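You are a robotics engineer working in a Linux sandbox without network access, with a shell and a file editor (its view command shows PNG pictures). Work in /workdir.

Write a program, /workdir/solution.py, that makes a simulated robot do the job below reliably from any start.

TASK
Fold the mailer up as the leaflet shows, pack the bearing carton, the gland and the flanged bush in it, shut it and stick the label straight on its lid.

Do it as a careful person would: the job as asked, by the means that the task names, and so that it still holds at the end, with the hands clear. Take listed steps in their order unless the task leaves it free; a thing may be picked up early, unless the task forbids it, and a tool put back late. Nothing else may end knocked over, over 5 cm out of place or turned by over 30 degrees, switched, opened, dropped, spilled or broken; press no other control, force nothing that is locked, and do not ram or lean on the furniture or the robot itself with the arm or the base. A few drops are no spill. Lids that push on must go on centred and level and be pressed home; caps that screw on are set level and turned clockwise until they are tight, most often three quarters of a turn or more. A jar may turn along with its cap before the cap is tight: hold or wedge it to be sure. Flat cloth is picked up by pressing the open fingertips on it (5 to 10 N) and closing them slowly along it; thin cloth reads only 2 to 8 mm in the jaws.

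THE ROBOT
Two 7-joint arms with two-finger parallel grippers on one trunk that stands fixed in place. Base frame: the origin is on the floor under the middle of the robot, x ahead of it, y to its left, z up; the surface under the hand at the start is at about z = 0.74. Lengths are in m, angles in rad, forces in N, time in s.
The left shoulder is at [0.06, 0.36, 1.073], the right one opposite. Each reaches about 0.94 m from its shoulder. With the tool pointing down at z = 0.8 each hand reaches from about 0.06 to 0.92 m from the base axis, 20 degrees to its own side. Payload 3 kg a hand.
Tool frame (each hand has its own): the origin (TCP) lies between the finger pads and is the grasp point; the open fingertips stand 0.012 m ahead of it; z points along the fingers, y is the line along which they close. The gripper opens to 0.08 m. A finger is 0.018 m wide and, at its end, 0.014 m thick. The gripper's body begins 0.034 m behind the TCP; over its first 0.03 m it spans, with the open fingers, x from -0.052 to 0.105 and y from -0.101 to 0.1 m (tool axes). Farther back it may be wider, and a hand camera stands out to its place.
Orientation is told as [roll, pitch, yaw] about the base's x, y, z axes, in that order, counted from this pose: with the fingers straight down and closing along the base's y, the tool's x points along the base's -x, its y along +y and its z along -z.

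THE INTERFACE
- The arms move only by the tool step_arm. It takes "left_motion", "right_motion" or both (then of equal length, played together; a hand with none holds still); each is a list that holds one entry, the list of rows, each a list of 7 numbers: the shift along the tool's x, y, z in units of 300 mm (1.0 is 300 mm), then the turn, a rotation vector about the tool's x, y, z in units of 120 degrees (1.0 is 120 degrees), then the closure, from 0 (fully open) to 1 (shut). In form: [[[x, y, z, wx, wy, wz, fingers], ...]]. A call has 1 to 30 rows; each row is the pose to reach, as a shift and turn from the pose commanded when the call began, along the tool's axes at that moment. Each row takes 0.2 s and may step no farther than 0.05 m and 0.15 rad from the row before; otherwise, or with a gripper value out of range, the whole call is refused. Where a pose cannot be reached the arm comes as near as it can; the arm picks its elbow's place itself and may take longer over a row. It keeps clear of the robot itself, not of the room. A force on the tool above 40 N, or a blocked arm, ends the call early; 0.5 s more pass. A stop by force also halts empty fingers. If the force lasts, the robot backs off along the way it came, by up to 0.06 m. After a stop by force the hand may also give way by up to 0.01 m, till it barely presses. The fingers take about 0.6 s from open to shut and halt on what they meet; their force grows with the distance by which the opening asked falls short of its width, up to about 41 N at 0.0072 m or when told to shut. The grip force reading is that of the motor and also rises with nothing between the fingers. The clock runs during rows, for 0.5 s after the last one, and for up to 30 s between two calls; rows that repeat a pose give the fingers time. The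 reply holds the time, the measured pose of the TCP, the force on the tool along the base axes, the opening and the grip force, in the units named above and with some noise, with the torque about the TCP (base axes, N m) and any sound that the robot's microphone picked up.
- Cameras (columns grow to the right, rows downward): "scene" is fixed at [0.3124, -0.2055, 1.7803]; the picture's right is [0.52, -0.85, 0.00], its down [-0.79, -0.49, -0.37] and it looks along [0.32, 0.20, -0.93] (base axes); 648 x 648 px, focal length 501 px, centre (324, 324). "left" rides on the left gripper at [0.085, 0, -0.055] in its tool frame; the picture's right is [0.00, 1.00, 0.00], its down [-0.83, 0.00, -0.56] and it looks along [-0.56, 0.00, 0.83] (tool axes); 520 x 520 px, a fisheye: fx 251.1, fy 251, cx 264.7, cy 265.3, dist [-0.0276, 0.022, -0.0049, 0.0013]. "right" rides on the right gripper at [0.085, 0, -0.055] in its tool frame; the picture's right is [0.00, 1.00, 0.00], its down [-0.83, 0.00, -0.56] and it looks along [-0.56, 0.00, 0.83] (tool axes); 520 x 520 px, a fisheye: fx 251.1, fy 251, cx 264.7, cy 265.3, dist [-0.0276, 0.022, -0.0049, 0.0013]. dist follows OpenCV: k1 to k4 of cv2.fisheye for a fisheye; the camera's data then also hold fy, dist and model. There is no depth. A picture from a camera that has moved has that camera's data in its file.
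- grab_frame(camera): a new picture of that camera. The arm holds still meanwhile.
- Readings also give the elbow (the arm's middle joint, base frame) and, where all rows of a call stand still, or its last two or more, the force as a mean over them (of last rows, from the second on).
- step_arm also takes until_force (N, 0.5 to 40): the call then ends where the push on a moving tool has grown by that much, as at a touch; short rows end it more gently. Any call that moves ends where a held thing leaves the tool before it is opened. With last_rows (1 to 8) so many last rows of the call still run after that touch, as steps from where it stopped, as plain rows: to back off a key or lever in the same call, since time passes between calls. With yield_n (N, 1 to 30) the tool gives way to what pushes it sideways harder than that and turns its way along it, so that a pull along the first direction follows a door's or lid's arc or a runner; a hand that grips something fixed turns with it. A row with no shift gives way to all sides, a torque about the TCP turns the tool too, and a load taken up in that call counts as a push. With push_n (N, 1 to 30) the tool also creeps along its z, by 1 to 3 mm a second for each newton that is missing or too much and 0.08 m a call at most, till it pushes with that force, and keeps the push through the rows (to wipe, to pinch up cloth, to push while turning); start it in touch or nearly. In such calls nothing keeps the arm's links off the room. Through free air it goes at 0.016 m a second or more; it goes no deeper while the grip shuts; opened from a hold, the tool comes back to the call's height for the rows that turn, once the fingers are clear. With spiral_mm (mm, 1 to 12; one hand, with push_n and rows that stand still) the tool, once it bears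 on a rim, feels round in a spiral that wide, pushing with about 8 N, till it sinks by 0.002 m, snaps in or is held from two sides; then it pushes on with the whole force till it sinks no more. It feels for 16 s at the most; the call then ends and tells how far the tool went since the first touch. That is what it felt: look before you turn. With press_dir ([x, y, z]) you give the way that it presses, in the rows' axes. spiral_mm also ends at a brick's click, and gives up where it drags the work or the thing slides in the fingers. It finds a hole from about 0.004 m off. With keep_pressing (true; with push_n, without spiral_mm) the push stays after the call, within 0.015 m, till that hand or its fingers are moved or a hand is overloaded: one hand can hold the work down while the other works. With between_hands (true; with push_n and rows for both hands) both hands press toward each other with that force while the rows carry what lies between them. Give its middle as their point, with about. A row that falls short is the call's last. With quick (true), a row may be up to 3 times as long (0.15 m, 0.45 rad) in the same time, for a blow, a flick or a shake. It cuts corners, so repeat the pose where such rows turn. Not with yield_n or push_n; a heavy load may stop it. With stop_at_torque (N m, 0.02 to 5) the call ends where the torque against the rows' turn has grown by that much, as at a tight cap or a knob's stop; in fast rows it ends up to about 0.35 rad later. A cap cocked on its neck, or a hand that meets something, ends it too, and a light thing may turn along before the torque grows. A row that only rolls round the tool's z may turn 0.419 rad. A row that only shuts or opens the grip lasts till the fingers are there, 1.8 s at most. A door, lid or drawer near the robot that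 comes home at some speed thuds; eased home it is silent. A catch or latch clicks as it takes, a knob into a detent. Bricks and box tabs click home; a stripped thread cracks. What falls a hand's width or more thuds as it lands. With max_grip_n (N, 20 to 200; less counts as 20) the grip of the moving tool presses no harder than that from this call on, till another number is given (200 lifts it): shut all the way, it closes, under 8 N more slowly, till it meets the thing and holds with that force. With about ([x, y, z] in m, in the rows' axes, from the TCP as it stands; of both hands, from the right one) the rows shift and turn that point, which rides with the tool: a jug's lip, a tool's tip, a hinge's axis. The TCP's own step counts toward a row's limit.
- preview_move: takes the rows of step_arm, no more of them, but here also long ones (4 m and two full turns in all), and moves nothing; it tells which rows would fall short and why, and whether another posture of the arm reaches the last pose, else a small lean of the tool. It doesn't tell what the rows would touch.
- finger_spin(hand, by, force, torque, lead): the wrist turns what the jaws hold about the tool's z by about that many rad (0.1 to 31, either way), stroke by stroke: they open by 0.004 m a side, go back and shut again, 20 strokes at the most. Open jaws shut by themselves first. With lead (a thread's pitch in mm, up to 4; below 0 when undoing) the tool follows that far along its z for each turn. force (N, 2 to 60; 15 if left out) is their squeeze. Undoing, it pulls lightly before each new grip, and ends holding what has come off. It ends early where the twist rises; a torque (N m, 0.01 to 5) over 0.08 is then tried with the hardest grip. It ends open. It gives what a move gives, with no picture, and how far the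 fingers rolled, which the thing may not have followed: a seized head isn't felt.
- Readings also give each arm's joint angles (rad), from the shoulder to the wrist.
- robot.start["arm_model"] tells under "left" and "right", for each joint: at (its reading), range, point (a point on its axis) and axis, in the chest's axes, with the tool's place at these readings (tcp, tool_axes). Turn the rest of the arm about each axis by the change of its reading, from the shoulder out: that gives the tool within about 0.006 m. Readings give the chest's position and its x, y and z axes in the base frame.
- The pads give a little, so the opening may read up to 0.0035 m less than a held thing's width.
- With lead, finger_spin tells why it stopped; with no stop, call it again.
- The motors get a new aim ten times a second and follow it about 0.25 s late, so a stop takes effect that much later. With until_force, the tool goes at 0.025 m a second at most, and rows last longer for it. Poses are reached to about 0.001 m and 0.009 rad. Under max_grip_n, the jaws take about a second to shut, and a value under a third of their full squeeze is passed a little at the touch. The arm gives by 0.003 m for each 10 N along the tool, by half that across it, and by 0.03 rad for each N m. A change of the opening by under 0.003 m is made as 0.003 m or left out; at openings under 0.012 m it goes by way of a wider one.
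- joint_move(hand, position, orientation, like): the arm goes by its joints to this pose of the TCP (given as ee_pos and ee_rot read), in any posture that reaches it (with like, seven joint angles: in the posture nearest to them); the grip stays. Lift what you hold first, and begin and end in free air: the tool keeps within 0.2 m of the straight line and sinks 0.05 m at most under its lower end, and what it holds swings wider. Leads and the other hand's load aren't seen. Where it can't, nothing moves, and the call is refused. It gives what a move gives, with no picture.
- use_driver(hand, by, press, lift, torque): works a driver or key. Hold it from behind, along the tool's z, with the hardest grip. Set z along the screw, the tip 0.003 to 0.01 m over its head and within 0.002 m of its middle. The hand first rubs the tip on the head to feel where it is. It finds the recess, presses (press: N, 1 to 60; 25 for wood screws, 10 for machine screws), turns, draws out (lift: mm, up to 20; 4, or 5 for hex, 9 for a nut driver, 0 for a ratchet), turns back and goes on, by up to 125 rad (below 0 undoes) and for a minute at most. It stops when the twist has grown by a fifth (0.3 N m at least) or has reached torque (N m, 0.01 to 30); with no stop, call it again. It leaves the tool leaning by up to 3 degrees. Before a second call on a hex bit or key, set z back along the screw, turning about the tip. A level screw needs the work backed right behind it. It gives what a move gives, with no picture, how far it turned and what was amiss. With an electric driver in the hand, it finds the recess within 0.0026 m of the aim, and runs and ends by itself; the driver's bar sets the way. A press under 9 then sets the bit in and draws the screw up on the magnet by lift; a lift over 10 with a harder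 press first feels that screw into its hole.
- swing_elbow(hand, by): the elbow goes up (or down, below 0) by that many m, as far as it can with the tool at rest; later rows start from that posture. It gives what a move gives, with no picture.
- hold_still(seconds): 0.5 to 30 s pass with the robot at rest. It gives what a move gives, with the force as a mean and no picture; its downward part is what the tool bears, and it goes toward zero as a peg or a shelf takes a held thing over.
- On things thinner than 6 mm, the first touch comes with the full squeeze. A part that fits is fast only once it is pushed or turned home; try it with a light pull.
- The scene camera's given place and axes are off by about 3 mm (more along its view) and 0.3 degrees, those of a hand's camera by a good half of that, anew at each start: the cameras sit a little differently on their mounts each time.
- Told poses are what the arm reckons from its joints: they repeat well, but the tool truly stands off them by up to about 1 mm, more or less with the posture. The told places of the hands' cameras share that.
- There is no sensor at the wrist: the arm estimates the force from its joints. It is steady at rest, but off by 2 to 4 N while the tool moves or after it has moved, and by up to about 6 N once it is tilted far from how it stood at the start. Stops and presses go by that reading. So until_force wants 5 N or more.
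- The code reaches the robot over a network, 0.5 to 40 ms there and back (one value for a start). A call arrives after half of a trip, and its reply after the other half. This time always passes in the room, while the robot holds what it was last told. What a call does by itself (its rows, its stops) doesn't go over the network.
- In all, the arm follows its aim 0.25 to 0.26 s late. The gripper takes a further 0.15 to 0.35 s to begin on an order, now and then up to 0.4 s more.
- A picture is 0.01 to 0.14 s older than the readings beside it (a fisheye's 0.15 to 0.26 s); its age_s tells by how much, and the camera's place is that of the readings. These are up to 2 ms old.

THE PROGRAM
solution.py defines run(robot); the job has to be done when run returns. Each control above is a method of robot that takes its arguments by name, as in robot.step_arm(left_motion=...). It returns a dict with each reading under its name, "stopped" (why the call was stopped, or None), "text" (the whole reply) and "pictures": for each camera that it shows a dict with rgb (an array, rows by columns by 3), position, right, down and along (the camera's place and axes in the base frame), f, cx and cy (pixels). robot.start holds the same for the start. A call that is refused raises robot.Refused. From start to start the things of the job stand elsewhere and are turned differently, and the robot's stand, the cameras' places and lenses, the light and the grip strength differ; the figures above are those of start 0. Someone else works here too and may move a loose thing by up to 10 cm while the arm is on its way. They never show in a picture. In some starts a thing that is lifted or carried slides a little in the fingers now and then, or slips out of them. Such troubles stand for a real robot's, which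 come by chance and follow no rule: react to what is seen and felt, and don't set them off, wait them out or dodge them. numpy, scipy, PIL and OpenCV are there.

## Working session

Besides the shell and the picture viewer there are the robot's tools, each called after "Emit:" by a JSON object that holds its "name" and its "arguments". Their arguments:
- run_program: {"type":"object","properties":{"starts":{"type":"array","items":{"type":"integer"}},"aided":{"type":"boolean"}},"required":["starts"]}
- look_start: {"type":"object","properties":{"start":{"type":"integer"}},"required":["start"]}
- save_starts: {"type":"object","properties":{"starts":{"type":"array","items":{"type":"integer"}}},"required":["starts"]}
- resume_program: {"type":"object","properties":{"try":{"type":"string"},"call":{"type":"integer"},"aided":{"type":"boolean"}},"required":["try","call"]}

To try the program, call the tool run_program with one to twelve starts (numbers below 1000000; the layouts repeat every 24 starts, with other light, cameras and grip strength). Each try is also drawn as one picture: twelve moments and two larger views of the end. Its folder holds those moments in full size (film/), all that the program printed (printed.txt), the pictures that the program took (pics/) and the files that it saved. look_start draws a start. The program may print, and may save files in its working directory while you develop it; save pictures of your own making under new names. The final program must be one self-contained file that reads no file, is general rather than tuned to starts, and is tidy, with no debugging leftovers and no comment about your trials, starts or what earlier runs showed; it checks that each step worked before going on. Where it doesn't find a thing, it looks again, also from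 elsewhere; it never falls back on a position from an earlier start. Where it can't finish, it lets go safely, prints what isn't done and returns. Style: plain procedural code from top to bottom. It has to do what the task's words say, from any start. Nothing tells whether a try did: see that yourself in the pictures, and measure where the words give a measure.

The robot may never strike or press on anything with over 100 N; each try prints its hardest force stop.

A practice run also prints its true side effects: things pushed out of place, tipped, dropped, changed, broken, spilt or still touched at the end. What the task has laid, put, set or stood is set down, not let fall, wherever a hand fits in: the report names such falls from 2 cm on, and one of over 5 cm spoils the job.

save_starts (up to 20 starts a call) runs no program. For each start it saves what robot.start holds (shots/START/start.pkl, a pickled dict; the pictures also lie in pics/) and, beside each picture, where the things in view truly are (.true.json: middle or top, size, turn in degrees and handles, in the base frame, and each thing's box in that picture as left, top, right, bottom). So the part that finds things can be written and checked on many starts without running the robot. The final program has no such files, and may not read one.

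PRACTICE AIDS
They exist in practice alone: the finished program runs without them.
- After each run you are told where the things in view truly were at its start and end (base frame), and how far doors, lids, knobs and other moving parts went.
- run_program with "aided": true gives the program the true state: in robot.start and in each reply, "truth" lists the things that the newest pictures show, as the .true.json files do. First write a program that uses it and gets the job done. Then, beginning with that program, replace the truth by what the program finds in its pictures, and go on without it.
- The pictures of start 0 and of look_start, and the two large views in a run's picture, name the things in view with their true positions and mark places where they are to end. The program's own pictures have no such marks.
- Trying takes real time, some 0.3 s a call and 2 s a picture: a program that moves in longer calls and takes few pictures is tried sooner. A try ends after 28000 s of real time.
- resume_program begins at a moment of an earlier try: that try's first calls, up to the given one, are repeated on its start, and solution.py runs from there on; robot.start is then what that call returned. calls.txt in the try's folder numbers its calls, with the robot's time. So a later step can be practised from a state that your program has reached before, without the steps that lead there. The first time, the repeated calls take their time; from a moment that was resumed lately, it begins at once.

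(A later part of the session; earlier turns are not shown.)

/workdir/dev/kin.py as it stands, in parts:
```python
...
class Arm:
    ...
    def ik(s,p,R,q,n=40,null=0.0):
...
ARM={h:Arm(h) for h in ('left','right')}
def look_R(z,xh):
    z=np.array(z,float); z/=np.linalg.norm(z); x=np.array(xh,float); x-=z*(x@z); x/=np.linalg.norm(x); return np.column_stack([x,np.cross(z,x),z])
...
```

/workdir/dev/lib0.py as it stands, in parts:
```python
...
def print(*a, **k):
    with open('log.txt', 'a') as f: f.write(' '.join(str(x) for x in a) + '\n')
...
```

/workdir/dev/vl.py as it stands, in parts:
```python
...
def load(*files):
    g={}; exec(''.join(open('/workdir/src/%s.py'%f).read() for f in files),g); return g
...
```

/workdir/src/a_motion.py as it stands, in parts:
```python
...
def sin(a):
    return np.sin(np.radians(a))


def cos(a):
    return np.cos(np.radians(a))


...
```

```bash
cd /workdir && cat src/d_lid.py src/e_label.py src/dbg.py
```

```text
# ---------------------------------------------------------------- packing

PACKING = {'gland': (-49, -22, 12, 15), 'flanged bush': (49, -22, 12, 15), 'bearing carton': (0, -2, 0, 24)}


def packing_pose(frame, name, above=0.0, gap=0.0):
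    x, y, lean, z = PACKING[name]
    return tip_pose(frame, (x, y, z + above), -90, 180 if x > 0 else 0, lean, gap=gap)


def put_in(name):
    """Brings a part round the lid's wing and sets it down in the box. Tells whether it stayed in the fingers till there."""
    travel('right', look_pose(S['frame'], 'right', (60, 0, 0)), 260)
    pick_part(name)
    see_mailer(['right'])
    for height in (60, 270, 270):
        frame = S['frame']
        beside = [(*tip_pose(frame, point, -90)[:2], None) for point in ((-265, 20, 90), (-175, -12, 90))]
        if local(frame, S['aim']['left'][0])[1] > 0 or height > 60:
            move('left', *route('left', beside[0], height), beside[1])
        travel('left', packing_pose(frame, name, 70), 100)
        if not has_moved('right'):
            break
    if holds_part(name):
        play({'left': [packing_pose(frame, name, 12)]}, step=16)
        play({'left': [packing_pose(frame, name)]}, step=3); st('down', frame)
    held = holds_part(name)
    let_go('left', opening('left') + 7)
    move('left', packing_pose(frame, name, 72, None), *beside[::-1])
    if not held:
        travel('left', tip_pose(frame, (-20, 10, 240), -90, gap=80), 260)
        see_part(name, take_pictures('left'))
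        travel('left', beside[0], 260)
    return held


def in_box(name):
    x, y, _ = local(S['frame'], (*S['parts'][name][:2], TABLE))
    return abs(x) < 82 and abs(y) < 50


def pack():
    for name in PACKING:
        check(any(put_in(name) or in_box(name) for _ in range(4)), 'the %s did not get into the box' % name); where()
        del S['parts'][name]


# ---------------------------------------------------------------- the lid

LID_HINGE = np.array([0.0, 59.0, 66.6])
LID_LENGTH, TUCK_LENGTH, WING_HINGE = 114.6, 58.0, 87.0


def wing_pose(frame, hand, x, y, gap, z=128):
    """A hand that comes from its own side, with the fingers closing across the upright lid."""
    return tip_pose(frame, (SIDE[hand] * (x + 3.5), y, z), outward(hand), outward(hand), 66, gap=gap)


def fold_wing(frame, hand):
    """The front finger sweeps the wing round, and the fingers then squeeze it flat on the lid."""
    def sweep(angle, z=128):
        return wing_pose(frame, hand, WING_HINGE + 44 * cos(angle) + MID * sin(angle),
                         LID_HINGE[1] - 44 * sin(angle) + MID * cos(angle) + THICK_FINGER + 20, 40, z)
    travel(hand, wing_pose(frame, hand, 175, 110, 40), 190)
    move(hand, sweep(-20), step=25); st('behind', frame)
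    move(hand, *[sweep(angle) for angle in (0, 15, 30, 45, 60, 75, 90)], step=12); st('90', frame)
    move(hand, wing_pose(frame, hand, 62, 49, 40), step=8); st('in', frame)
    move(hand, *[wing_pose(frame, hand, 62, 58 - gap * 9 / 40, gap) for gap in (32, 24, 16, 8, 0, 0)], max_grip_n=200); st('squeezed', frame)
    check(4 < opening(hand) < 9, 'the %s wing is not folded' % hand)


def leave_wing(frame, hand):
    move(hand, *[wing_pose(frame, hand, 62, 58 - gap * 9 / 40, gap) for gap in (12, 12, 24, 40, 40)]); st('opened', frame)
    move(hand, wing_pose(frame, hand, 130, 49, 40), step=14); st('rest', frame)


def lid_point(lid, tuck, radius):
    """A point (Y, z) on the outside of the lid or its tuck, that far from the crease between them (below 0: on the lid)."""
    angle = lid + (tuck if radius > 0 else 0)
    return LID_HINGE[1:] + LID_LENGTH * np.array([-sin(lid), cos(lid)]) + [MID * cos(angle) - radius * sin(angle), MID * sin(angle) + radius * cos(angle)]


def tuck_pose(frame, point, lean, gap, back):
    return tip_pose(frame, (0, *point), 0, -90, lean, back, gap)


def straddling(frame, lid, tuck, reach=42):
    """The fingertips on both faces of the lid's front corner."""
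    front, rear = lid_point(lid, tuck, reach), lid_point(lid, tuck, -46)
    return tuck_pose(frame, (front + rear) / 2, np.degrees(np.arctan2(*(rear - front)[::-1])), np.linalg.norm(rear - front), 0)


def fold_tuck(frame):
    """The right hand's front finger sweeps the tuck over, and the rear one then closes on the lid behind it."""
    def sweep(angle, gap=76):
        back = np.interp(angle, (35, 70), (THICK_FINGER, 0)) + gap / 2
        return tuck_pose(frame, lid_point(0, angle, np.interp(angle, (35, 70), (48, 42))), -32, gap, -back)
    travel('right', sweep(-25), 275); st('behind', frame)
    move('right', *[sweep(angle) for angle in (0, 15, 35, 55, 70)], step=10); st('70', frame)
    move('right', *[sweep(angle) for angle in (85, 100, 110)], step=8); st('110', frame)
    move('right', sweep(110, 66), *[straddling(frame, 0, 110)] * 3, step=6); st('straddled', frame)


def shut_lid(frame):
    def pressing(lid, lean, gap=80):
        return tuck_pose(frame, lid_point(lid, 0, -46), lean, gap, gap / 2)
    for lids in ((8, 16, 24, 32), (38, 44, 50), (55, 60, 64)):
        move('right', *[straddling(frame, lid, 110) for lid in lids], step=9, swing=4); st('lid %d' % lids[-1], frame)
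    move('right', pressing(65, 20, 60), pressing(67, 10, 76), step=4, swing=4); st('open', frame)
    move('right', *[pressing(lid, 0) for lid in (74, 80, 86, 90)], step=5, swing=4); st('lid 90', frame)
    move('right', raised(pressing(90, 0), -3), step=1); st('pressed', frame)
    move('right', raised(pressing(90, 0), 80), step=10); st('off', frame)


def shut():
    """Folds the wings and the tuck, each while the other hand holds the box, and shuts the lid."""
    for _ in range(3):
        travel('left', pinch_pose(S['frame'], 'left', 90, 90, 30), 100)
        if not has_moved('right'):
            break
        travel('left', look_pose(S['frame'], 'left'), 270)
    take_front_wall('left', 50, 88.5)
    if apart(S['frame'], S['work']) > 25:
        travel('right', look_pose(S['work'], 'right', (60, 0, 40)), 270)
        move('left', *[pinch_pose(frame, 'left', 88.5, 50.5) for frame in frames_between(S['frame'], near(S['work'], S['frame']))], step=12, swing=3)
        S['frame'] = S['work']
        see_mailer(['right'])
    frame = S['frame']
    fold_wing(frame, 'right')
    leave_front_wall('left')
    fold_wing(frame, 'left')
    leave_wing(frame, 'right')
    fold_tuck(frame)
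    leave_wing(frame, 'left')
    shut_lid(frame)
    travel_both({hand: look_pose(frame, hand) for hand in HANDS}, 200)
    see_mailer(HANDS, *[{'lid': lid, 'tuck': 90, 'left wing': 95, 'right wing': 95} for lid in (90, 70, 50)]); where()
    check(angle_of('lid') > 84, 'the lid did not stay shut')


# ---------------------------------------------------------------- the label

LABEL_LENGTH, LABEL_FLAP = 80.0, 26.7
LID_TOP, LID_MIDDLE = 68.3, 1.7
LABEL_TILT = 22.0


def label_roll(label):
    """The sideways lean that keeps the right hand from leaning toward its own shoulder."""
    return 32.0 if wrap(label[2] + 90 - from_shoulder('right', label)[1]) > -14 else -32.0


def label_pose(frame, roll, edge, gap, depth=15.0):
    """The label's near edge (Y, z) lies on the front finger's pad, `depth` mm from its tip."""
    lean = turn(UP, frame[2]) @ turn((1, 0, 0), LABEL_TILT) @ turn((0, 1, 0), roll)
    return (place(frame, (0, *edge)) + lean @ (0, gap / 2, TIP - depth) / 1000, lean @ turn(UP, 0 if roll > 0 else 180) @ DOWN_POSE, gap)


def label_edge(far_edge, top, *angles):
    """Where the label's near edge is when its thirds slope up by these angles from its far edge."""
    return np.array([far_edge - LABEL_FLAP * cos(np.array(angles)).sum(), top + LABEL_FLAP * sin(np.array(angles)).sum()])


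def take_label(label, hand):
    roll = label_roll(label)

    def lifting(angle, gap=70, depth=15, clear=0):
        return label_pose(label, roll, label_edge(LABEL_LENGTH / 2 - clear, FEEDER_TOP, angle, 0, 0), gap, depth)
    upright = 90 - LABEL_TILT
    travel(hand, raised(lifting(0, clear=14), 30), 170)
    move(hand, lifting(0, 70, 24, 10), lifting(0, 70, 24, 3), step=8)
    move(hand, lifting(0), lifting(20), step=4)
    move(hand, lifting(40), lifting(55), lifting(upright), step=5)
    move(hand, *[lifting(upright, gap) for gap in (56, 42, 28, 16, 8, 0, 0, 0)], max_grip_n=20)
    for angles in ((upright, 30, 0), (upright, 50, 25), (upright, upright, upright)):
        move(hand, label_pose(label, roll, label_edge(LABEL_LENGTH / 2 - 8, FEEDER_TOP, *angles), 0), step=8)
    move(hand, raised(S['aim'][hand], 30))


def lay_label(roll):
    """Sets the label's far edge on the lid, lays it down from there, and draws the fingers off its near edge."""
    def laying(*angles, gap=0):
        return label_pose(S['frame'], roll, label_edge(LID_MIDDLE + LABEL_LENGTH / 2, LID_TOP, *angles), gap)
    upright = 90 - LABEL_TILT
    for _ in range(3):
        travel('right', raised(laying(upright, upright, upright), 30), 185)
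        if not has_moved('right'):
            break
    move('right', raised(laying(upright, upright, upright), 10), step=10)
    for angles in ((upright, upright, upright), (upright, 58, 45), (upright, 45, 20), (upright, 25, 0), (upright, 2, 0)):
        move('right', laying(*angles), step=6)
    move('right', *[laying(upright, 2, 0, gap=gap) for gap in (14, 14, 30, 30)])
    move('right', laying(52, 2, 0, gap=30), step=5)
    position, rotation, _ = S['aim']['right']
    move('right', (position + heading(S['frame'][2] - 90) * 0.025, rotation, 60), step=5)
    move('right', raised(S['aim']['right'], 40))


def press_label(frame):
    travel('right', tip_pose(frame, (0, 0, LID_TOP + 25), -90), 110)
    for gap, y in product((0, 26), (0, 27, -27)):
        down = [tip_pose(frame, (0, LID_MIDDLE + y, LID_TOP + z), -90, gap=gap) for z in (4, 1, -1, -3, -5, -7, -7, 4)]
        move('right', *down, step=12)


def fetch_label():
    """Peels the label off its feeder with the right hand. Returns where it lay."""
    for _ in range(3):
        label = S['label']
        travel('right', tip_pose((max(0.4, label[0] + 0.03), label[1], 0), (0, 0, FEEDER_TOP + 110), 180, gap=80), 200)
        label = see_label(take_pictures('right'), label, 0.03)
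        attempt(take_label, label, 'right')
        pictures = take_pictures('right'); keep(pictures, 'taken'); log('share', share_of(pictures, 'white', label, 0.8 * LABEL_OUTLINE + UP * FEEDER_TOP)); lab('taken', label)
        if S['aim']['right'][2] == 0 and share_of(pictures, 'white', label, 0.8 * LABEL_OUTLINE + UP * FEEDER_TOP) < 0.7:
            return label
    raise Trouble('the label did not come off its feeder')


def stick_label():
    travel('left', rest_pose('left'), 250)
    lay_label(label_roll(fetch_label())); lab('laid', S['frame'])
    for _ in range(3):
        press_label(S['frame'])
        travel('right', tip_pose(S['frame'], (0, 50, 190), -90, gap=80), 200)
        if not has_moved('right'):
            break
    middle = (*place(S['frame'], (0, LID_MIDDLE, 0))[:2], S['frame'][2])
    pictures = take_pictures('right'); keep(pictures, 'onlid')
    score, label = fit_label(pictures, middle, LID_TOP, (14, 10, 7, 5, 3, 2)); log('on lid %.2f' % score, np.round(local(middle, (*label[:2], TABLE)), 1), round(label[2] - middle[2], 1)); lab('pressed', S['frame'])
    check(score > 0.8 and abs(label[2] - middle[2]) < 8, 'the label does not lie straight on the lid')


# ---------------------------------------------------------------- the job

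def stand_clear():
    """Sets down a part that is still held, lets go, and takes the hands away."""
    for hand in HANDS:
        position, rotation = measured(hand)
        if S['aim'][hand][2] == 0 and opening(hand) > 20:
            adopt(hand)
            play({hand: [(np.array([*position[:2], TABLE + (GRASP_HEIGHT + TIP) / 1000]), rotation, 0)]}, step=5, until_force=8)
        if position[2] < TABLE + 0.19:
            back_off(hand)
    play({hand: route(hand, rest_pose(hand), 270) for hand in HANDS})


def run(robot):
    begin(robot)
    steps = [('finding the things', survey), ('raising the front wall', bring_to_work), ('folding the mailer up', erect),
             ('packing the parts', pack), ('shutting the lid', shut), ('sticking the label on', stick_label)]; steps = resumed(steps)
    try:
        while steps:
            steps[0][1]()
            del steps[0]; stage(steps)
        print('The mailer is folded, packed, shut and labelled.')
    except (Trouble, robot.Refused) as trouble:
        print('Stopped, as %s. Not done: %s.' % (trouble, ', '.join(name for name, _ in steps))); failed(trouble); return
    stand_clear()
import pickle
SHOW=('none',)
from PIL import Image
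def log(*a):
    with open('log.txt', 'a') as f: f.write(' '.join(str(x) for x in a) + '\n')
def report(stop, reply, options):
    if 'until_force' not in options or 'limit' in stop or 'reach' in stop:
        log('STOP', stop[:90], [l[40:200] for l in reply['text'].split('\n') if 'out of reach' in l], [reply[h+'_joint angles'] for h in HANDS])
def snap(cam, name=None):
    if cam != 'scene': note(S['robot'].hold_still(seconds=0.5))
    pic = note(S['robot'].grab_frame(camera=cam))['pictures'][cam]
    if name:
        pickle.dump((pic, S['last']), open(name + '.pkl', 'wb')); Image.fromarray(pic['rgb']).save(name + '.png')
    return pic
def truth(): return {t['name']: t for t in S['last'].get('truth', [])}
def tangles(): return {n[7:]: t['now'] for n, t in truth().items() if 'now' in t}
PAN = {'front wall': (None, (0, -59), (-1, 0), (0, -91.3)), 'back wall': (None, (0, 59), (1, 0), (0, 91.6)),
       'lid': ('back wall', (0, 124.1), (1, 0), (0, 181.4)), 'tuck flap': ('lid', (0, 238.7), (1, 0), (0, 267.7))}
for s_, n_ in ((1, 'right'), (-1, 'left')):
    PAN[n_ + ' outer wall'] = (None, (s_ * 98.3, 0), (0, -s_), (s_ * 131, 0))
    PAN[n_ + ' wall top'] = (n_ + ' outer wall', (s_ * 163.3, 0), (0, -s_), (s_ * 166.8, 0))
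    PAN[n_ + ' inner wall'] = (n_ + ' wall top', (s_ * 170, 0), (0, -s_), (s_ * 202.2, 0))
    PAN[n_ + ' front ear'] = ('front wall', (s_ * 94.9, -92.2), (0, -s_), (s_ * 121.3, -90.1))
    PAN[n_ + ' back ear'] = ('back wall', (s_ * 94.9, 92.3), (0, -s_), (s_ * 121.3, 90.2))
    PAN[n_ + ' lid wing'] = ('lid', (s_ * 86.9, 179.9), (0, -s_), (s_ * 111, 182.1))
def fkp(name, A, pt):
    pt = np.array(pt, float)
    while name:
        par, pv, ax, _ = PAN[name]; pv = np.array([*pv, 1.5])
        pt = pv + turn([*ax, 0.0], A[name]) @ (pt - pv); name = par
    return pt
def true_frame():
    Tt = truth(); A = tangles(); a = []; b = []
    if 'mailer' in Tt: a.append([0, 0, 1.5]); b.append(Tt['mailer']['centre'])
    for n in A:
        for key, pt, nm in (('pivot', PAN[n][1], PAN[n][0]), ('centre', PAN[n][3], n)):
            try: a.append(fkp(nm, A, [*pt, 1.5])); b.append(Tt['mailer ' + n][key])
            except KeyError: pass
    if not a: return None
    a = np.array(a)[:, :2] / 1000; b = np.array(b)[:, :2]; am = a.mean(0); bm = b.mean(0); a -= am; b = b - bm
    y = np.degrees(np.arctan2((a[:, 0] * b[:, 1] - a[:, 1] * b[:, 0]).sum(), (a * b).sum())) if np.abs(a).max() > 0.04 else Tt['mailer']['yaw']
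    return (*(bm - turn(UP, y)[:2, :2] @ am), y)
def short(n): return {'lid': 'lid', 'tuck flap': 'tuck'}.get(n) or ''.join(w[0] for w in n.split())
def st(tag, F, hands=HANDS):
    out = [tag, 't%.1f' % S['last']['time']]
    for h in hands:
        out.append('%s(%.1f %.1f %.1f) F(%.0f %.0f %.0f) g%.1f' % (h[0].upper(), *local(F, measured(h)[0]), *(force(h) @ turn(UP, F[2])), opening(h)))
    G = true_frame()
    if G: out.append('M(%.1f %.1f %.1f)' % (*local(F, [*G[:2], 0])[:2], wrap(G[2] - F[2])))
    m = truth().get('mailer')
    if m and m['tilt']: out.append('tilt%d' % m['tilt'])
    out.append(' '.join('%s=%.0f' % (short(n), a) for n, a in sorted(tangles().items()) if abs(a) >= 1.5 and (short(n) in SHOW or not SHOW)))
    out += [l[:50] for l in S['last']['text'].split('\n') if 'click' in l or 'thud' in l or 'crack' in l]
    log(*out); remember()
KEEP=('aim','mount','angles','folds','parts','frame','edge','label','work','todo')
def remember():
    with open('aims.pkl', 'ab') as f: pickle.dump((S['last']['time'], np.r_[measured('left')[0], measured('right')[0]], {k:S[k] for k in KEEP if k in S}), f)
def recall():
    import glob,os
    now = np.r_[measured('left')[0], measured('right')[0]]
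    for path in sorted(glob.glob('/workdir/runs/*/aims.pkl'))[::-1]:
        f = open(path, 'rb'); best=None
        while True:
            try: t, p, aim = pickle.load(f)
            except EOFError: break
            if abs(t - S['last']['time']) < 0.35 and np.abs(p - now).max() < 0.001: best=aim
        if best:
            S.update(best); S.setdefault("folds",dict(S["angles"])); S['room']=np.load(os.path.dirname(path)+'/room.npy').astype(np.float32); np.save('room.npy',S['room'].astype(np.float16)); return
    log('NO AIM FOUND')
def stage(steps):
    S['todo']=len(steps); np.save('room.npy',S['room'].astype(np.float16)); st('== STAGE done, %d left'%len(steps),S['frame'],[])
    if len(steps)<=STOP_AT: del steps[:]
STOP_AT=0; FIRST=None
def resumed(steps):
    if S['last']['time'] < 1: return steps
    recall(); steps=steps[len(steps)-S['todo']:]
    if FIRST: steps[0]=('first',FIRST)
    return steps
def failed(e):
    log('TROUBLE', e); st('trouble',S.get('frame',BASE)); snap('scene', 'trouble')
COUNT=[0]
def keep(pictures,tag,extra=None):
    remember(); COUNT[0]+=1; raw=[{k:v for k,v in p.items() if k in ('rgb','position','right','down','along','f','fy','cx','cy','dist','hand','age_s')} for p in pictures]
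    pickle.dump((raw,S['last'],{k:S[k] for k in KEEP if k in S},extra),open('v%02d_%s.pkl'%(COUNT[0],tag),'wb')); return 'v%02d'%COUNT[0]
def mine(n): return n.replace(' flap','').replace('lid wing','wing')
def true_angles():
    A={mine(n):a for n,a in tangles().items()}; return A
def vet(pictures,frame,fitted,options,misfits):
    guess=options[int(np.argmin(misfits))]; n=keep(pictures,'mailer',options); G=true_frame(); m='fit '+'/'.join('%.0f'%(1000*v) for v in misfits)
    if not G: log(n,'t%.1f'%S['last']['time'],m,np.round(frame,4),' '.join('%s=%.0f'%(short(k),a) for k,a in fitted.items() if abs(a-guess[k])>3)); return
    A=true_angles(); e=[*local(G,[*frame[:2],0])[:2],wrap(frame[2]-G[2])]
    log(n,''.join(p['hand'][0] for p in pictures),'t%.1f'%S['last']['time'],m,'err(%.1f %.1f %.1f)'%tuple(e),'moved %.1f'%apart(G,S.get('frame',G)),' '.join('%s=%.0f/%s'%(short(k),a,'%.0f'%A[k] if k in A else '?') for k,a in fitted.items() if (k in A and abs(A[k]-a)>4) or abs(a-guess[k])>4), 'VISION OFF' if max(abs(e[0]),abs(e[1]),3*abs(e[2]))>3 else '')
def vet_part(pictures,name,score,frame):
    n=keep(pictures,'part',name); t=truth().get(name); k=PART_CORNERS[name]
    log(n,name,'%.2f'%score,np.round(frame,3),t and 'err(%.1f %.1f %.0f) tilt %d'%(*(np.array(frame[:2])-t['centre'][:2])*1000,wrap(frame[2]-t['yaw']-90,360/k) if k else 0,t['tilt']))
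def vet_label(pictures,score,frame):
    n=keep(pictures,'label'); t=truth().get('label')
    log(n,'label %.2f'%score,np.round(frame,3),t and 'err(%.1f %.1f %.1f)'%(*local((*t['centre'][:2],t['yaw']),[*frame[:2],0])[:2],wrap(frame[2]-t['yaw'])))
def where():
    T=truth(); F=true_frame() or S['frame']; log('parts',[(n[0],*np.round(local(F,T[n]['centre'])).astype(int).tolist(),T[n].get('tilt')) for n in PART_WIDTH if n in T])
def lab(tag,F):
    snap('right','label_'+tag); t=truth().get('label'); G=true_frame() or F
    log('label',tag,'t%.1f'%S['last']['time'],'g%.1f'%opening('right'),t and (np.round(local(G,t['centre']),1).tolist(),round(float(wrap(t['yaw']-G[2])),1),t['tilt'],t['foot_top_z']),tangles().get('lid')); remember()
def hz():
    t=truth().get('mailer front wall')
    return t and round((t['handles'][0][2] if 'handles' in t else t['centre'][2])*1000-741.5,1)
def see():
    snap('scene'); snap('left'); snap('right'); return true_frame()
def tab(n='left'):
    A=tangles(); 
    try:
        b,t,i=A[n+' outer wall'],A[n+' wall top'],A[n+' inner wall']; a=b+t+i
        return ' [%.1f %.1f %.1f tabX %.1f z %.1f]'%(b,t,i,98.3+65*cos(b)+6.7*cos(b+t)+66*cos(a),1.5+65*sin(b)+6.7*sin(b+t)+66*sin(a))
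    except KeyError: return ''
def tilt_of(F,h):
    R=turn(UP,F[2]).T@measured(h)[1]
    return -np.degrees(np.arctan2(R[1,2],-R[2,2]))
def walls(F):
    A=tangles(); T=truth(); bw=A.get('back wall')
    if bw is None:
        for n in ('left','right'):
            e=T.get('mailer %s back ear'%n)
            if e: a=np.array(e['axis'])*np.sign(e['axis'][2])@turn(UP,F[2]); bw=np.degrees(np.arctan2(a[2],a[1]))
    return ' fw %.1f bw %.1f'%(A.get('front wall',0),bw or 0)
```

```bash
cd /workdir && cat dev/v8.py; cat dev/mk.sh; cat dev/kin.py; cat dev/vl.py; ls dev; ls runs | tail -8
```

```text
exec(open('/workdir/dev/vl.py').read())
M=pickle.load(open('dev/maps.pkl','rb')); ims=[]
for s,m in M.items():
    S.update(m); S['room']=S['room'].astype(np.float32); S['parts']=dict(m['parts']); F=S['frame']
    W=work_frame(); goal=edge_frame(W[1]); txt=[]; low=99; n=0; p0=free_room(place(F,OUTLINE))
    im=np.zeros((*MAP.shape[:2],3),np.uint8); im[S['room']>0]=(150,120,80); im[MAP[...,0]<S['edge']]=90
    for k in range(8):
        way=plan_slide(F,goal); full=way+frames_between(way[-1],(*W[:2],way[-1][2]))
        for nme in PART_HEIGHT:
            cv2.circle(im,tuple(int(v) for v in map_cells(np.array(S['parts'][nme]))[::-1]),10,(255,0,0),4)
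            try: sp=parking_spot(full,nme)
            except Trouble: txt.append('NOSPOT'); continue
            if sp is not None: S['parts'][nme]=(*sp,0); n+=1
        c,h=choose_hold(way); txt.append('%d/%d'%(c,len(way)))
        if c<2: txt.append('STUCK'); break
        for f in way[:c]: im[map_cells(place(f,OUTLINE))]=(60,60,255); low=min(low,free_room(place(f,OUTLINE)))
        F=way[c-1]
        if c==len(way): break
    for nme in PART_HEIGHT: cv2.circle(im,tuple(int(v) for v in map_cells(np.array(S['parts'][nme]))[::-1]),10,(0,255,0),4)
    print(s,'edge %.3f yaw %4.0f work %.3f %.2f room0 %.0f low %.0f workroom %.0f parks %d'%(S['edge'],S['frame'][2],W[0],W[1],p0,low,free_room(place(W,OUTLINE)),n),*txt)
    ims.append(cv2.putText(cv2.resize(im[::-1,::-1][:,40:-80],None,fx=.38,fy=.38,interpolation=cv2.INTER_AREA),str(s),(2,16),0,.6,(255,255,0),2))
sheet(ims,6)
#!/bin/bash
cd /workdir; cat "$@" > solution.py; python3 -m py_compile solution.py
import numpy as np, pickle
from scipy.spatial.transform import Rotation as Rot
ST=pickle.load(open('/workdir/shots/4/start.pkl','rb'))
CH=np.array([0,0,1.073])
def rodr(a,t):
    K=np.array([[0,-a[2],a[1]],[a[2],0,-a[0]],[-a[1],a[0],0]]); return np.eye(3)+np.sin(t)*K+(1-np.cos(t))*K@K
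class Arm:
    def __init__(s,h):
        m=ST['arm_model'][h]; s.h=h; s.q0=np.array(m['at']); s.lim=np.array(m['range']); s.P=np.array(m['point'])+CH; s.A=np.array(m['axis']); s.A/=np.linalg.norm(s.A,axis=1)[:,None]
        s.t=np.array(m['tcp'])+CH; s.R=Rot.from_matrix(np.array(m['tool_axes']).T).as_matrix()
        s.home=np.array([0,0,0,2.1,0,1.0,0])
    def fk(s,q):
        R=np.eye(3); t=np.zeros(3); P=[];A=[];F=[]
        for i in range(7):
            P.append(R@s.P[i]+t); A.append(R@s.A[i]); Q=rodr(s.A[i],q[i]-s.q0[i]); t=t+R@(s.P[i]-Q@s.P[i]); R=R@Q
        return R@s.t+t,R@s.R,np.array(P),np.array(A)
    def ik(s,p,R,q,n=40,null=0.0):
        q=np.array(q,float)
        for it in range(n):
            t,Rt,P,A=s.fk(q); e=np.r_[p-t,0.3*Rot.from_matrix(R@Rt.T).as_rotvec()]
            if np.linalg.norm(e)<2e-4 and (it>8 or not null): break
            J=np.vstack([np.cross(A,t-P).T,0.3*A.T])
            u=(q-s.lim.mean(1))/(np.ptp(s.lim,axis=1)/2); w=1/(1+20*np.clip(np.abs(u)-0.85,0,1)**2/0.0225)
            Jp=(J*w).T@np.linalg.inv((J*w)@J.T+1e-5*np.eye(6)); dq=Jp@e
            if null: dq+=(np.eye(7)-Jp@J)@(-null*u**3*w)
            m=np.abs(dq).max(); q=np.clip(q+dq*min(1,0.3/max(m,1e-9)),s.lim[:,0],s.lim[:,1])
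        t,Rt,P,A=s.fk(q)
        return q,np.linalg.norm(p-t)+0.3*Rot.from_matrix(R@Rt.T).magnitude()
    def margin(s,q): return np.minimum(q-s.lim[:,0],s.lim[:,1]-q)
    def balls(s,q,gap=0.08):
        t,R,P,A=s.fk(q); B=[]
        def seg(a,b,r,n): B.extend([(*(a+(b-a)*k/(n-1)),r) for k in range(n)])
        seg(P[0]-[0,0,0.3],P[0],0.075,4); seg(P[0],P[2],0.065,5); seg(P[3]-A[3]*0.05,P[3]+A[3]*0.05,0.06,2)
        w=P[4]; f=A[4]*np.sign(A[4]@(P[4]-P[3])); e=w-f*0.384
        seg(e,w-f*0.2,0.062,4); sgn=1
        seg(w-f*0.2+A[5]*0.04*sgn,w+A[5]*0.08*sgn,0.05,4); seg(w-A[5]*0.02,w,0.055,2)
        z=R[:,2]; seg(t-z*0.245,t-z*0.13,0.048,3)
        return np.array(B)
ARM={h:Arm(h) for h in ('left','right')}
def look_R(z,xh):
    z=np.array(z,float); z/=np.linalg.norm(z); x=np.array(xh,float); x-=z*(x@z); x/=np.linalg.norm(x); return np.column_stack([x,np.cross(z,x),z])
def best(h,p,R):
    a=ARM[h]; out=(-9,None)
    for q7 in (-2.5,-0.8,1.0):
        q,e=a.ik(np.array(p),R,[0.3,0.3,0,2.1,0,0.8,q7],60,0.3)
        if e<2e-3 and a.margin(q).min()>out[0]: out=(a.margin(q).min(),q)
    return out
import sys,pickle,glob,json,time,numpy as np,cv2
from PIL import Image
def load(*files):
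    g={}; exec(''.join(open('/workdir/src/%s.py'%f).read() for f in files),g); return g
G=load('a_motion','a_see','b_carry','c_fold','d_lid','e_label','dbg'); globals().update({k:v for k,v in G.items() if k[0]!='_' and k not in('run',)})
def reset(): S['mount']={h:np.zeros(6) for h in HANDS}
def getpic(path,hand=None):
    pic,last=pickle.load(open(path,'rb')); S['last']=last
    return sorted_picture(hand or ('left' if 'left' in path else 'right'),pic)
def overlay(p,faces=(),classes=False,k=1):
    im=p['rgb'].copy()
    if classes:
        for n,c in (('blue',(0,0,255)),('wood',(0,160,0)),('white',(255,0,255)),('dark',(255,255,0))): im[p[n]]=(im[p[n]]*.5+np.array(c)*.5)
    im=cv2.resize(im,None,fx=k,fy=k,interpolation=cv2.INTER_CUBIC)
    for f in faces: cv2.polylines(im,[np.round(((f+.5)*k-.5)*8).astype(np.int32)],True,(255,0,0),1,cv2.LINE_AA,3)
    return im
def sheet(ims,cols,out='/workdir/dev/m.png'):
    ims=list(ims)+[np.zeros_like(ims[0])]*(-len(ims)%cols)
    Image.fromarray(np.vstack([np.hstack(ims[i:i+cols]) for i in range(0,len(ims),cols)])).save(out)
def err(F,T): return np.round([*local(T,[*F[:2],0])[:2],wrap(F[2]-T[2])],2)
def shot(s,c):
    st_=pickle.load(open('/workdir/shots/%d/start.pkl'%s,'rb')); T={}
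    for k in ('scene','left','right'):
        for t in json.load(open('/workdir/shots/%d/pics/000_%s.true.json'%(s,k)))['things']: T[t['name']]=t
    S['last']={'truth':list(T.values())}
    return sorted_picture(c,st_['pictures'][c]),T
def crop(p,c,half,res,img=None):
    g=np.arange(-half,half,res)/1000; X,Y=np.meshgrid(g,-g); P=np.stack([X+c[0],Y+c[1],0*X+c[2]],-1)
    return sample(p['rgb'] if img is None else img,project(p,P))
def getv(path):
    raw,last,keep,extra=pickle.load(open(glob.glob('/workdir/runs/'+path+'*.pkl')[0],'rb')); S.update(keep); S['last']=last
    return [sorted_picture(p['hand'],p) for p in raw],extra
a.png
b.sh
brief.sh
cam.py
e1.py
e10.py
e11.py
e12.py
e13.py
e14.py
e15.py
e2.py
e3.py
e4.py
e5.py
e6.py
e7.py
e8.py
e9.py
ed.py
h1.py
k1.py
k2.py
k3.py
k4.py
k5.py
kin.py
layouts.pkl
lib0.py
log.sh
m.png
m2.png
maps.pkl
mk.sh
mkmaps.py
montage.py
old_b_fold.py
tp.py
v0.py
v1.py
v2.py
v3.py
v4.py
v5.py
v6.py
v7.py
v8.py
v9.py
vl.py
w1.py
w2.py
093_start28
094_start25
095_start28
095_start29
095_start33
095_start46
096_start28
097_start28
```

```bash
cd /workdir && mkdir -p bak/c11 && cp src/*.py bak/c11/ && cat dev/mkmaps.py && python3 - <<'E'
import pickle,numpy as np
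M=pickle.load(open('dev/maps.pkl','rb'))
for s,m in M.items(): print(s,'edge %.3f'%m['edge'],np.round(m['frame'],3),'label',np.round(m['label'],2) if 'label' in m else '',[tuple(np.round(p[:2],2).tolist()) for p in m['parts'].values()])
E
```

```text
exec(open('/workdir/dev/vl.py').read())
import cam
fish=G['project']
G['project']=lambda p,P,m=None: cam.project(p,P) if p['hand']=='scene' else fish(p,P,m)
out={}
for s in range(24):
    reset(); p,T=shot(s,'left'); q,T=shot(s,'right'); F=true_frame()
    raw=pickle.load(open('shots/%d/start.pkl'%s,'rb'))['pictures']['scene']
    r,g,b=cv2.split(cv2.GaussianBlur(raw['rgb'].astype(np.float32),(0,0),.7)); tint=(b-r)/(b+r+12); fl=(r-g)/(r+g+12)
    sc=dict(raw,hand='scene',wood=(tint<-.14)&(fl<.22)&(r>70))
    L=(*T['label']['centre'][:2],T['label']['yaw'])
    w=sample(sc['wood'],cam.project(sc,MAP))>.5; w=cv2.erode(w.astype(np.uint8),WINDOW); cols=w[:,np.abs(MAP[0,:,1])<.5]; f=cols.argmax(0)[cols.any(0)]
    edge=max(.2,round(MAP[np.bincount(f).argmax()-2,0,0]*20)/20)
    sc['wood']=sc['wood']; e2,room=map_table([p,q,sc],F,L)
    room=np.where(MAP[...,0]<edge+.1,np.maximum(room,0),room)
    free=np.uint8((room>0)|((MAP[...,0]<edge+.3)&(np.abs(MAP[...,1])<.55))); paint(free,place(L,FEEDER_OUTLINE),0)
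    room=MAP_CELL*(cv2.distanceTransform(free,cv2.DIST_L2,5)-cv2.distanceTransform(1-free,cv2.DIST_L2,5))
    out[s]=dict(edge=edge,room=room.astype(np.float16),frame=F,label=L,parts={n:(*T[n]['centre'][:2],T[n]['yaw']+90) for n in PART_HEIGHT})
pickle.dump(out,open('dev/maps.pkl','wb'))
0 edge 0.350 [ 5.38000e-01 -5.00000e-03 -1.14945e+02] label [  0.66  -0.42 -54.  ] [(0.71, 0.18), (0.43, 0.28), (0.62, 0.32)]
1 edge 0.300 [ 0.579 -0.236 -7.95 ] label [   0.44   -0.42 -119.  ] [(0.45, 0.17), (0.65, 0.28), (0.4, 0.07)]
2 edge 0.350 [ 5.26000e-01  7.10000e-02 -1.06421e+02] label [   0.7    -0.29 -100.  ] [(0.7, 0.28), (0.41, 0.23), (0.55, 0.33)]
3 edge 0.300 [ 4.2100e-01 -2.5000e-02 -7.7969e+01] label [  0.62  -0.4  -85.  ] [(0.37, 0.29), (0.67, 0.18), (0.46, 0.27)]
4 edge 0.250 [ 4.5100e-01 -8.4000e-02 -9.1214e+01] label [  0.53  -0.36 -95.  ] [(0.57, 0.14), (0.4, 0.25), (0.31, 0.15)]
5 edge 0.400 [ 6.0200e-01 -4.1000e-02  9.8135e+01] label [  0.56  -0.37 -63.  ] [(0.72, 0.4), (0.62, 0.24), (0.48, 0.27)]
6 edge 0.400 [  0.609  -0.037 -22.867] label [  0.66  -0.33 -58.  ] [(0.51, 0.45), (0.64, 0.34), (0.5, 0.26)]
7 edge 0.300 [ 4.78000e-01  2.90000e-02 -1.55182e+02] label [  0.45  -0.41 -89.  ] [(0.52, 0.27), (0.58, 0.35), (0.41, 0.2)]
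8 edge 0.250 [ 3.7400e-01 -5.8000e-02 -8.3556e+01] label [  0.6   -0.42 -64.  ] [(0.39, 0.26), (0.36, 0.35), (0.48, 0.23)]
9 edge 0.200 [ 3.4000e-01 -4.6000e-02 -7.5781e+01] label [  0.37  -0.37 -79.  ] [(0.29, 0.3), (0.6, 0.37), (0.48, 0.3)]
10 edge 0.400 [5.9800e-01 5.2000e-02 6.9379e+01] label [  0.51  -0.32 -64.  ] [(0.68, 0.4), (0.5, 0.5), (0.56, 0.43)]
11 edge 0.400 [ 6.30000e-01  7.90000e-02 -1.58215e+02] label [   0.75   -0.34 -115.  ] [(0.64, 0.39), (0.74, 0.46), (0.47, 0.23)]
12 edge 0.400 [ 5.98000e-01 -8.80000e-02  1.18282e+02] label [  0.58  -0.39 -89.  ] [(0.5, 0.23), (0.77, 0.19), (0.6, 0.24)]
13 edge 0.300 [ 6.56000e-01 -3.00000e-02  1.02955e+02] label [   0.59   -0.4  -125.  ] [(0.68, 0.23), (0.36, 0.15), (0.53, 0.2)]
14 edge 0.250 [ 3.91000e-01 -4.00000e-02 -1.17775e+02] label [   0.61   -0.4  -122.  ] [(0.55, 0.18), (0.31, 0.12), (0.36, 0.29)]
15 edge 0.400 [   0.616   -0.158 -119.827] label [   0.56   -0.55 -108.  ] [(0.63, 0.27), (0.49, 0.07), (0.5, 0.25)]
16 edge 0.350 [ 5.85000e-01  2.30000e-02 -1.66005e+02] label [  0.66  -0.38 -69.  ] [(0.53, 0.24), (0.58, 0.34), (0.63, 0.19)]
17 edge 0.300 [5.620e-01 4.300e-02 6.452e+01] label [   0.55   -0.33 -100.  ] [(0.64, 0.35), (0.54, 0.32), (0.42, 0.41)]
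18 edge 0.400 [ 5.73000e-01 -9.70000e-02 -1.19938e+02] label [   0.65   -0.38 -114.  ] [(0.48, 0.21), (0.7, 0.12), (0.72, 0.31)]
19 edge 0.300 [   0.47    -0.128 -119.519] label [  0.41  -0.5  -77.  ] [(0.58, 0.12), (0.63, 0.2), (0.65, 0.31)]
20 edge 0.300 [ 4.2600e-01  3.8000e-02 -8.2882e+01] label [   0.57   -0.33 -104.  ] [(0.61, 0.3), (0.43, 0.33), (0.53, 0.24)]
21 edge 0.350 [ 5.11000e-01 -7.90000e-02  1.35127e+02] label [  0.59  -0.44 -93.  ] [(0.69, 0.26), (0.55, 0.24), (0.43, 0.22)]
22 edge 0.450 [6.38000e-01 1.70000e-02 1.51249e+02] label [  0.73  -0.35 -82.  ] [(0.75, 0.39), (0.58, 0.36), (0.79, 0.3)]
23 edge 0.250 [  0.43   -0.171 -67.501] label [  0.5   -0.52 -87.  ] [(0.47, 0.12), (0.36, 0.16), (0.3, 0.23)]
```

```bash
cd /workdir && python3 - <<'E'
import sys; sys.path.insert(0,'dev')
from kin import *
for h,sg in(('left',1),('right',-1)):
  for lean in (0,6,12):
    for z in (0.752,0.88):
      best_=0
      for d in np.arange(0.76,0.88,0.0025):
        p=np.array([0.06+d,0.36*sg,z]); R=look_R([np.sin(np.radians(lean)),0,-np.cos(np.radians(lean))],[-1,0,0])
        q,e=ARM[h].ik(p,R,[0,1.0,0,1.0,0,1.2,0],80)
        if e<5e-4: best_=d; qq=q
      print(h,lean,z,best_,np.round(qq,2))
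print(ARM['left'].lim)
E
```

```text
left 0 0.752 0.7974999999999992 [-0.    1.42 -0.    0.57 -0.    1.15 -0.  ]
left 0 0.88 0.807499999999999 [-0.    1.3  -0.    0.46  0.    1.38 -0.  ]
left 6 0.752 0.8174999999999988 [-0.    1.46 -0.    0.52 -0.    1.06 -0.  ]
left 6 0.88 0.8274999999999986 [-0.    1.25 -0.    0.58 -0.    1.21 -0.  ]
left 12 0.752 0.8349999999999984 [-0.    1.47 -0.    0.54 -0.    0.93 -0.  ]
left 12 0.88 0.8474999999999981 [-0.    1.27 -0.    0.57 -0.    1.09 -0.  ]
right 0 0.752 0.7974999999999992 [-0.    1.42  0.    0.56 -0.    1.16 -0.  ]
right 0 0.88 0.807499999999999 [-0.    1.29  0.    0.48 -0.    1.37  0.  ]
right 6 0.752 0.8174999999999988 [-0.    1.46  0.    0.51 -0.    1.06 -0.  ]
right 6 0.88 0.8274999999999986 [-0.    1.25  0.    0.57 -0.    1.21 -0.  ]
right 12 0.752 0.8349999999999984 [-0.    1.47  0.    0.53 -0.    0.93 -0.  ]
right 12 0.88 0.8474999999999981 [-0.    1.27  0.    0.57 -0.    1.09 -0.  ]
[[-2.86234  2.86234]
 [-1.72788  1.72788]
 [-2.86234  2.86234]
 [ 0.10472  3.03687]
 [-2.86234  2.86234]
 [-0.57596  3.12414]
 [-3.64774  2.07694]]
```

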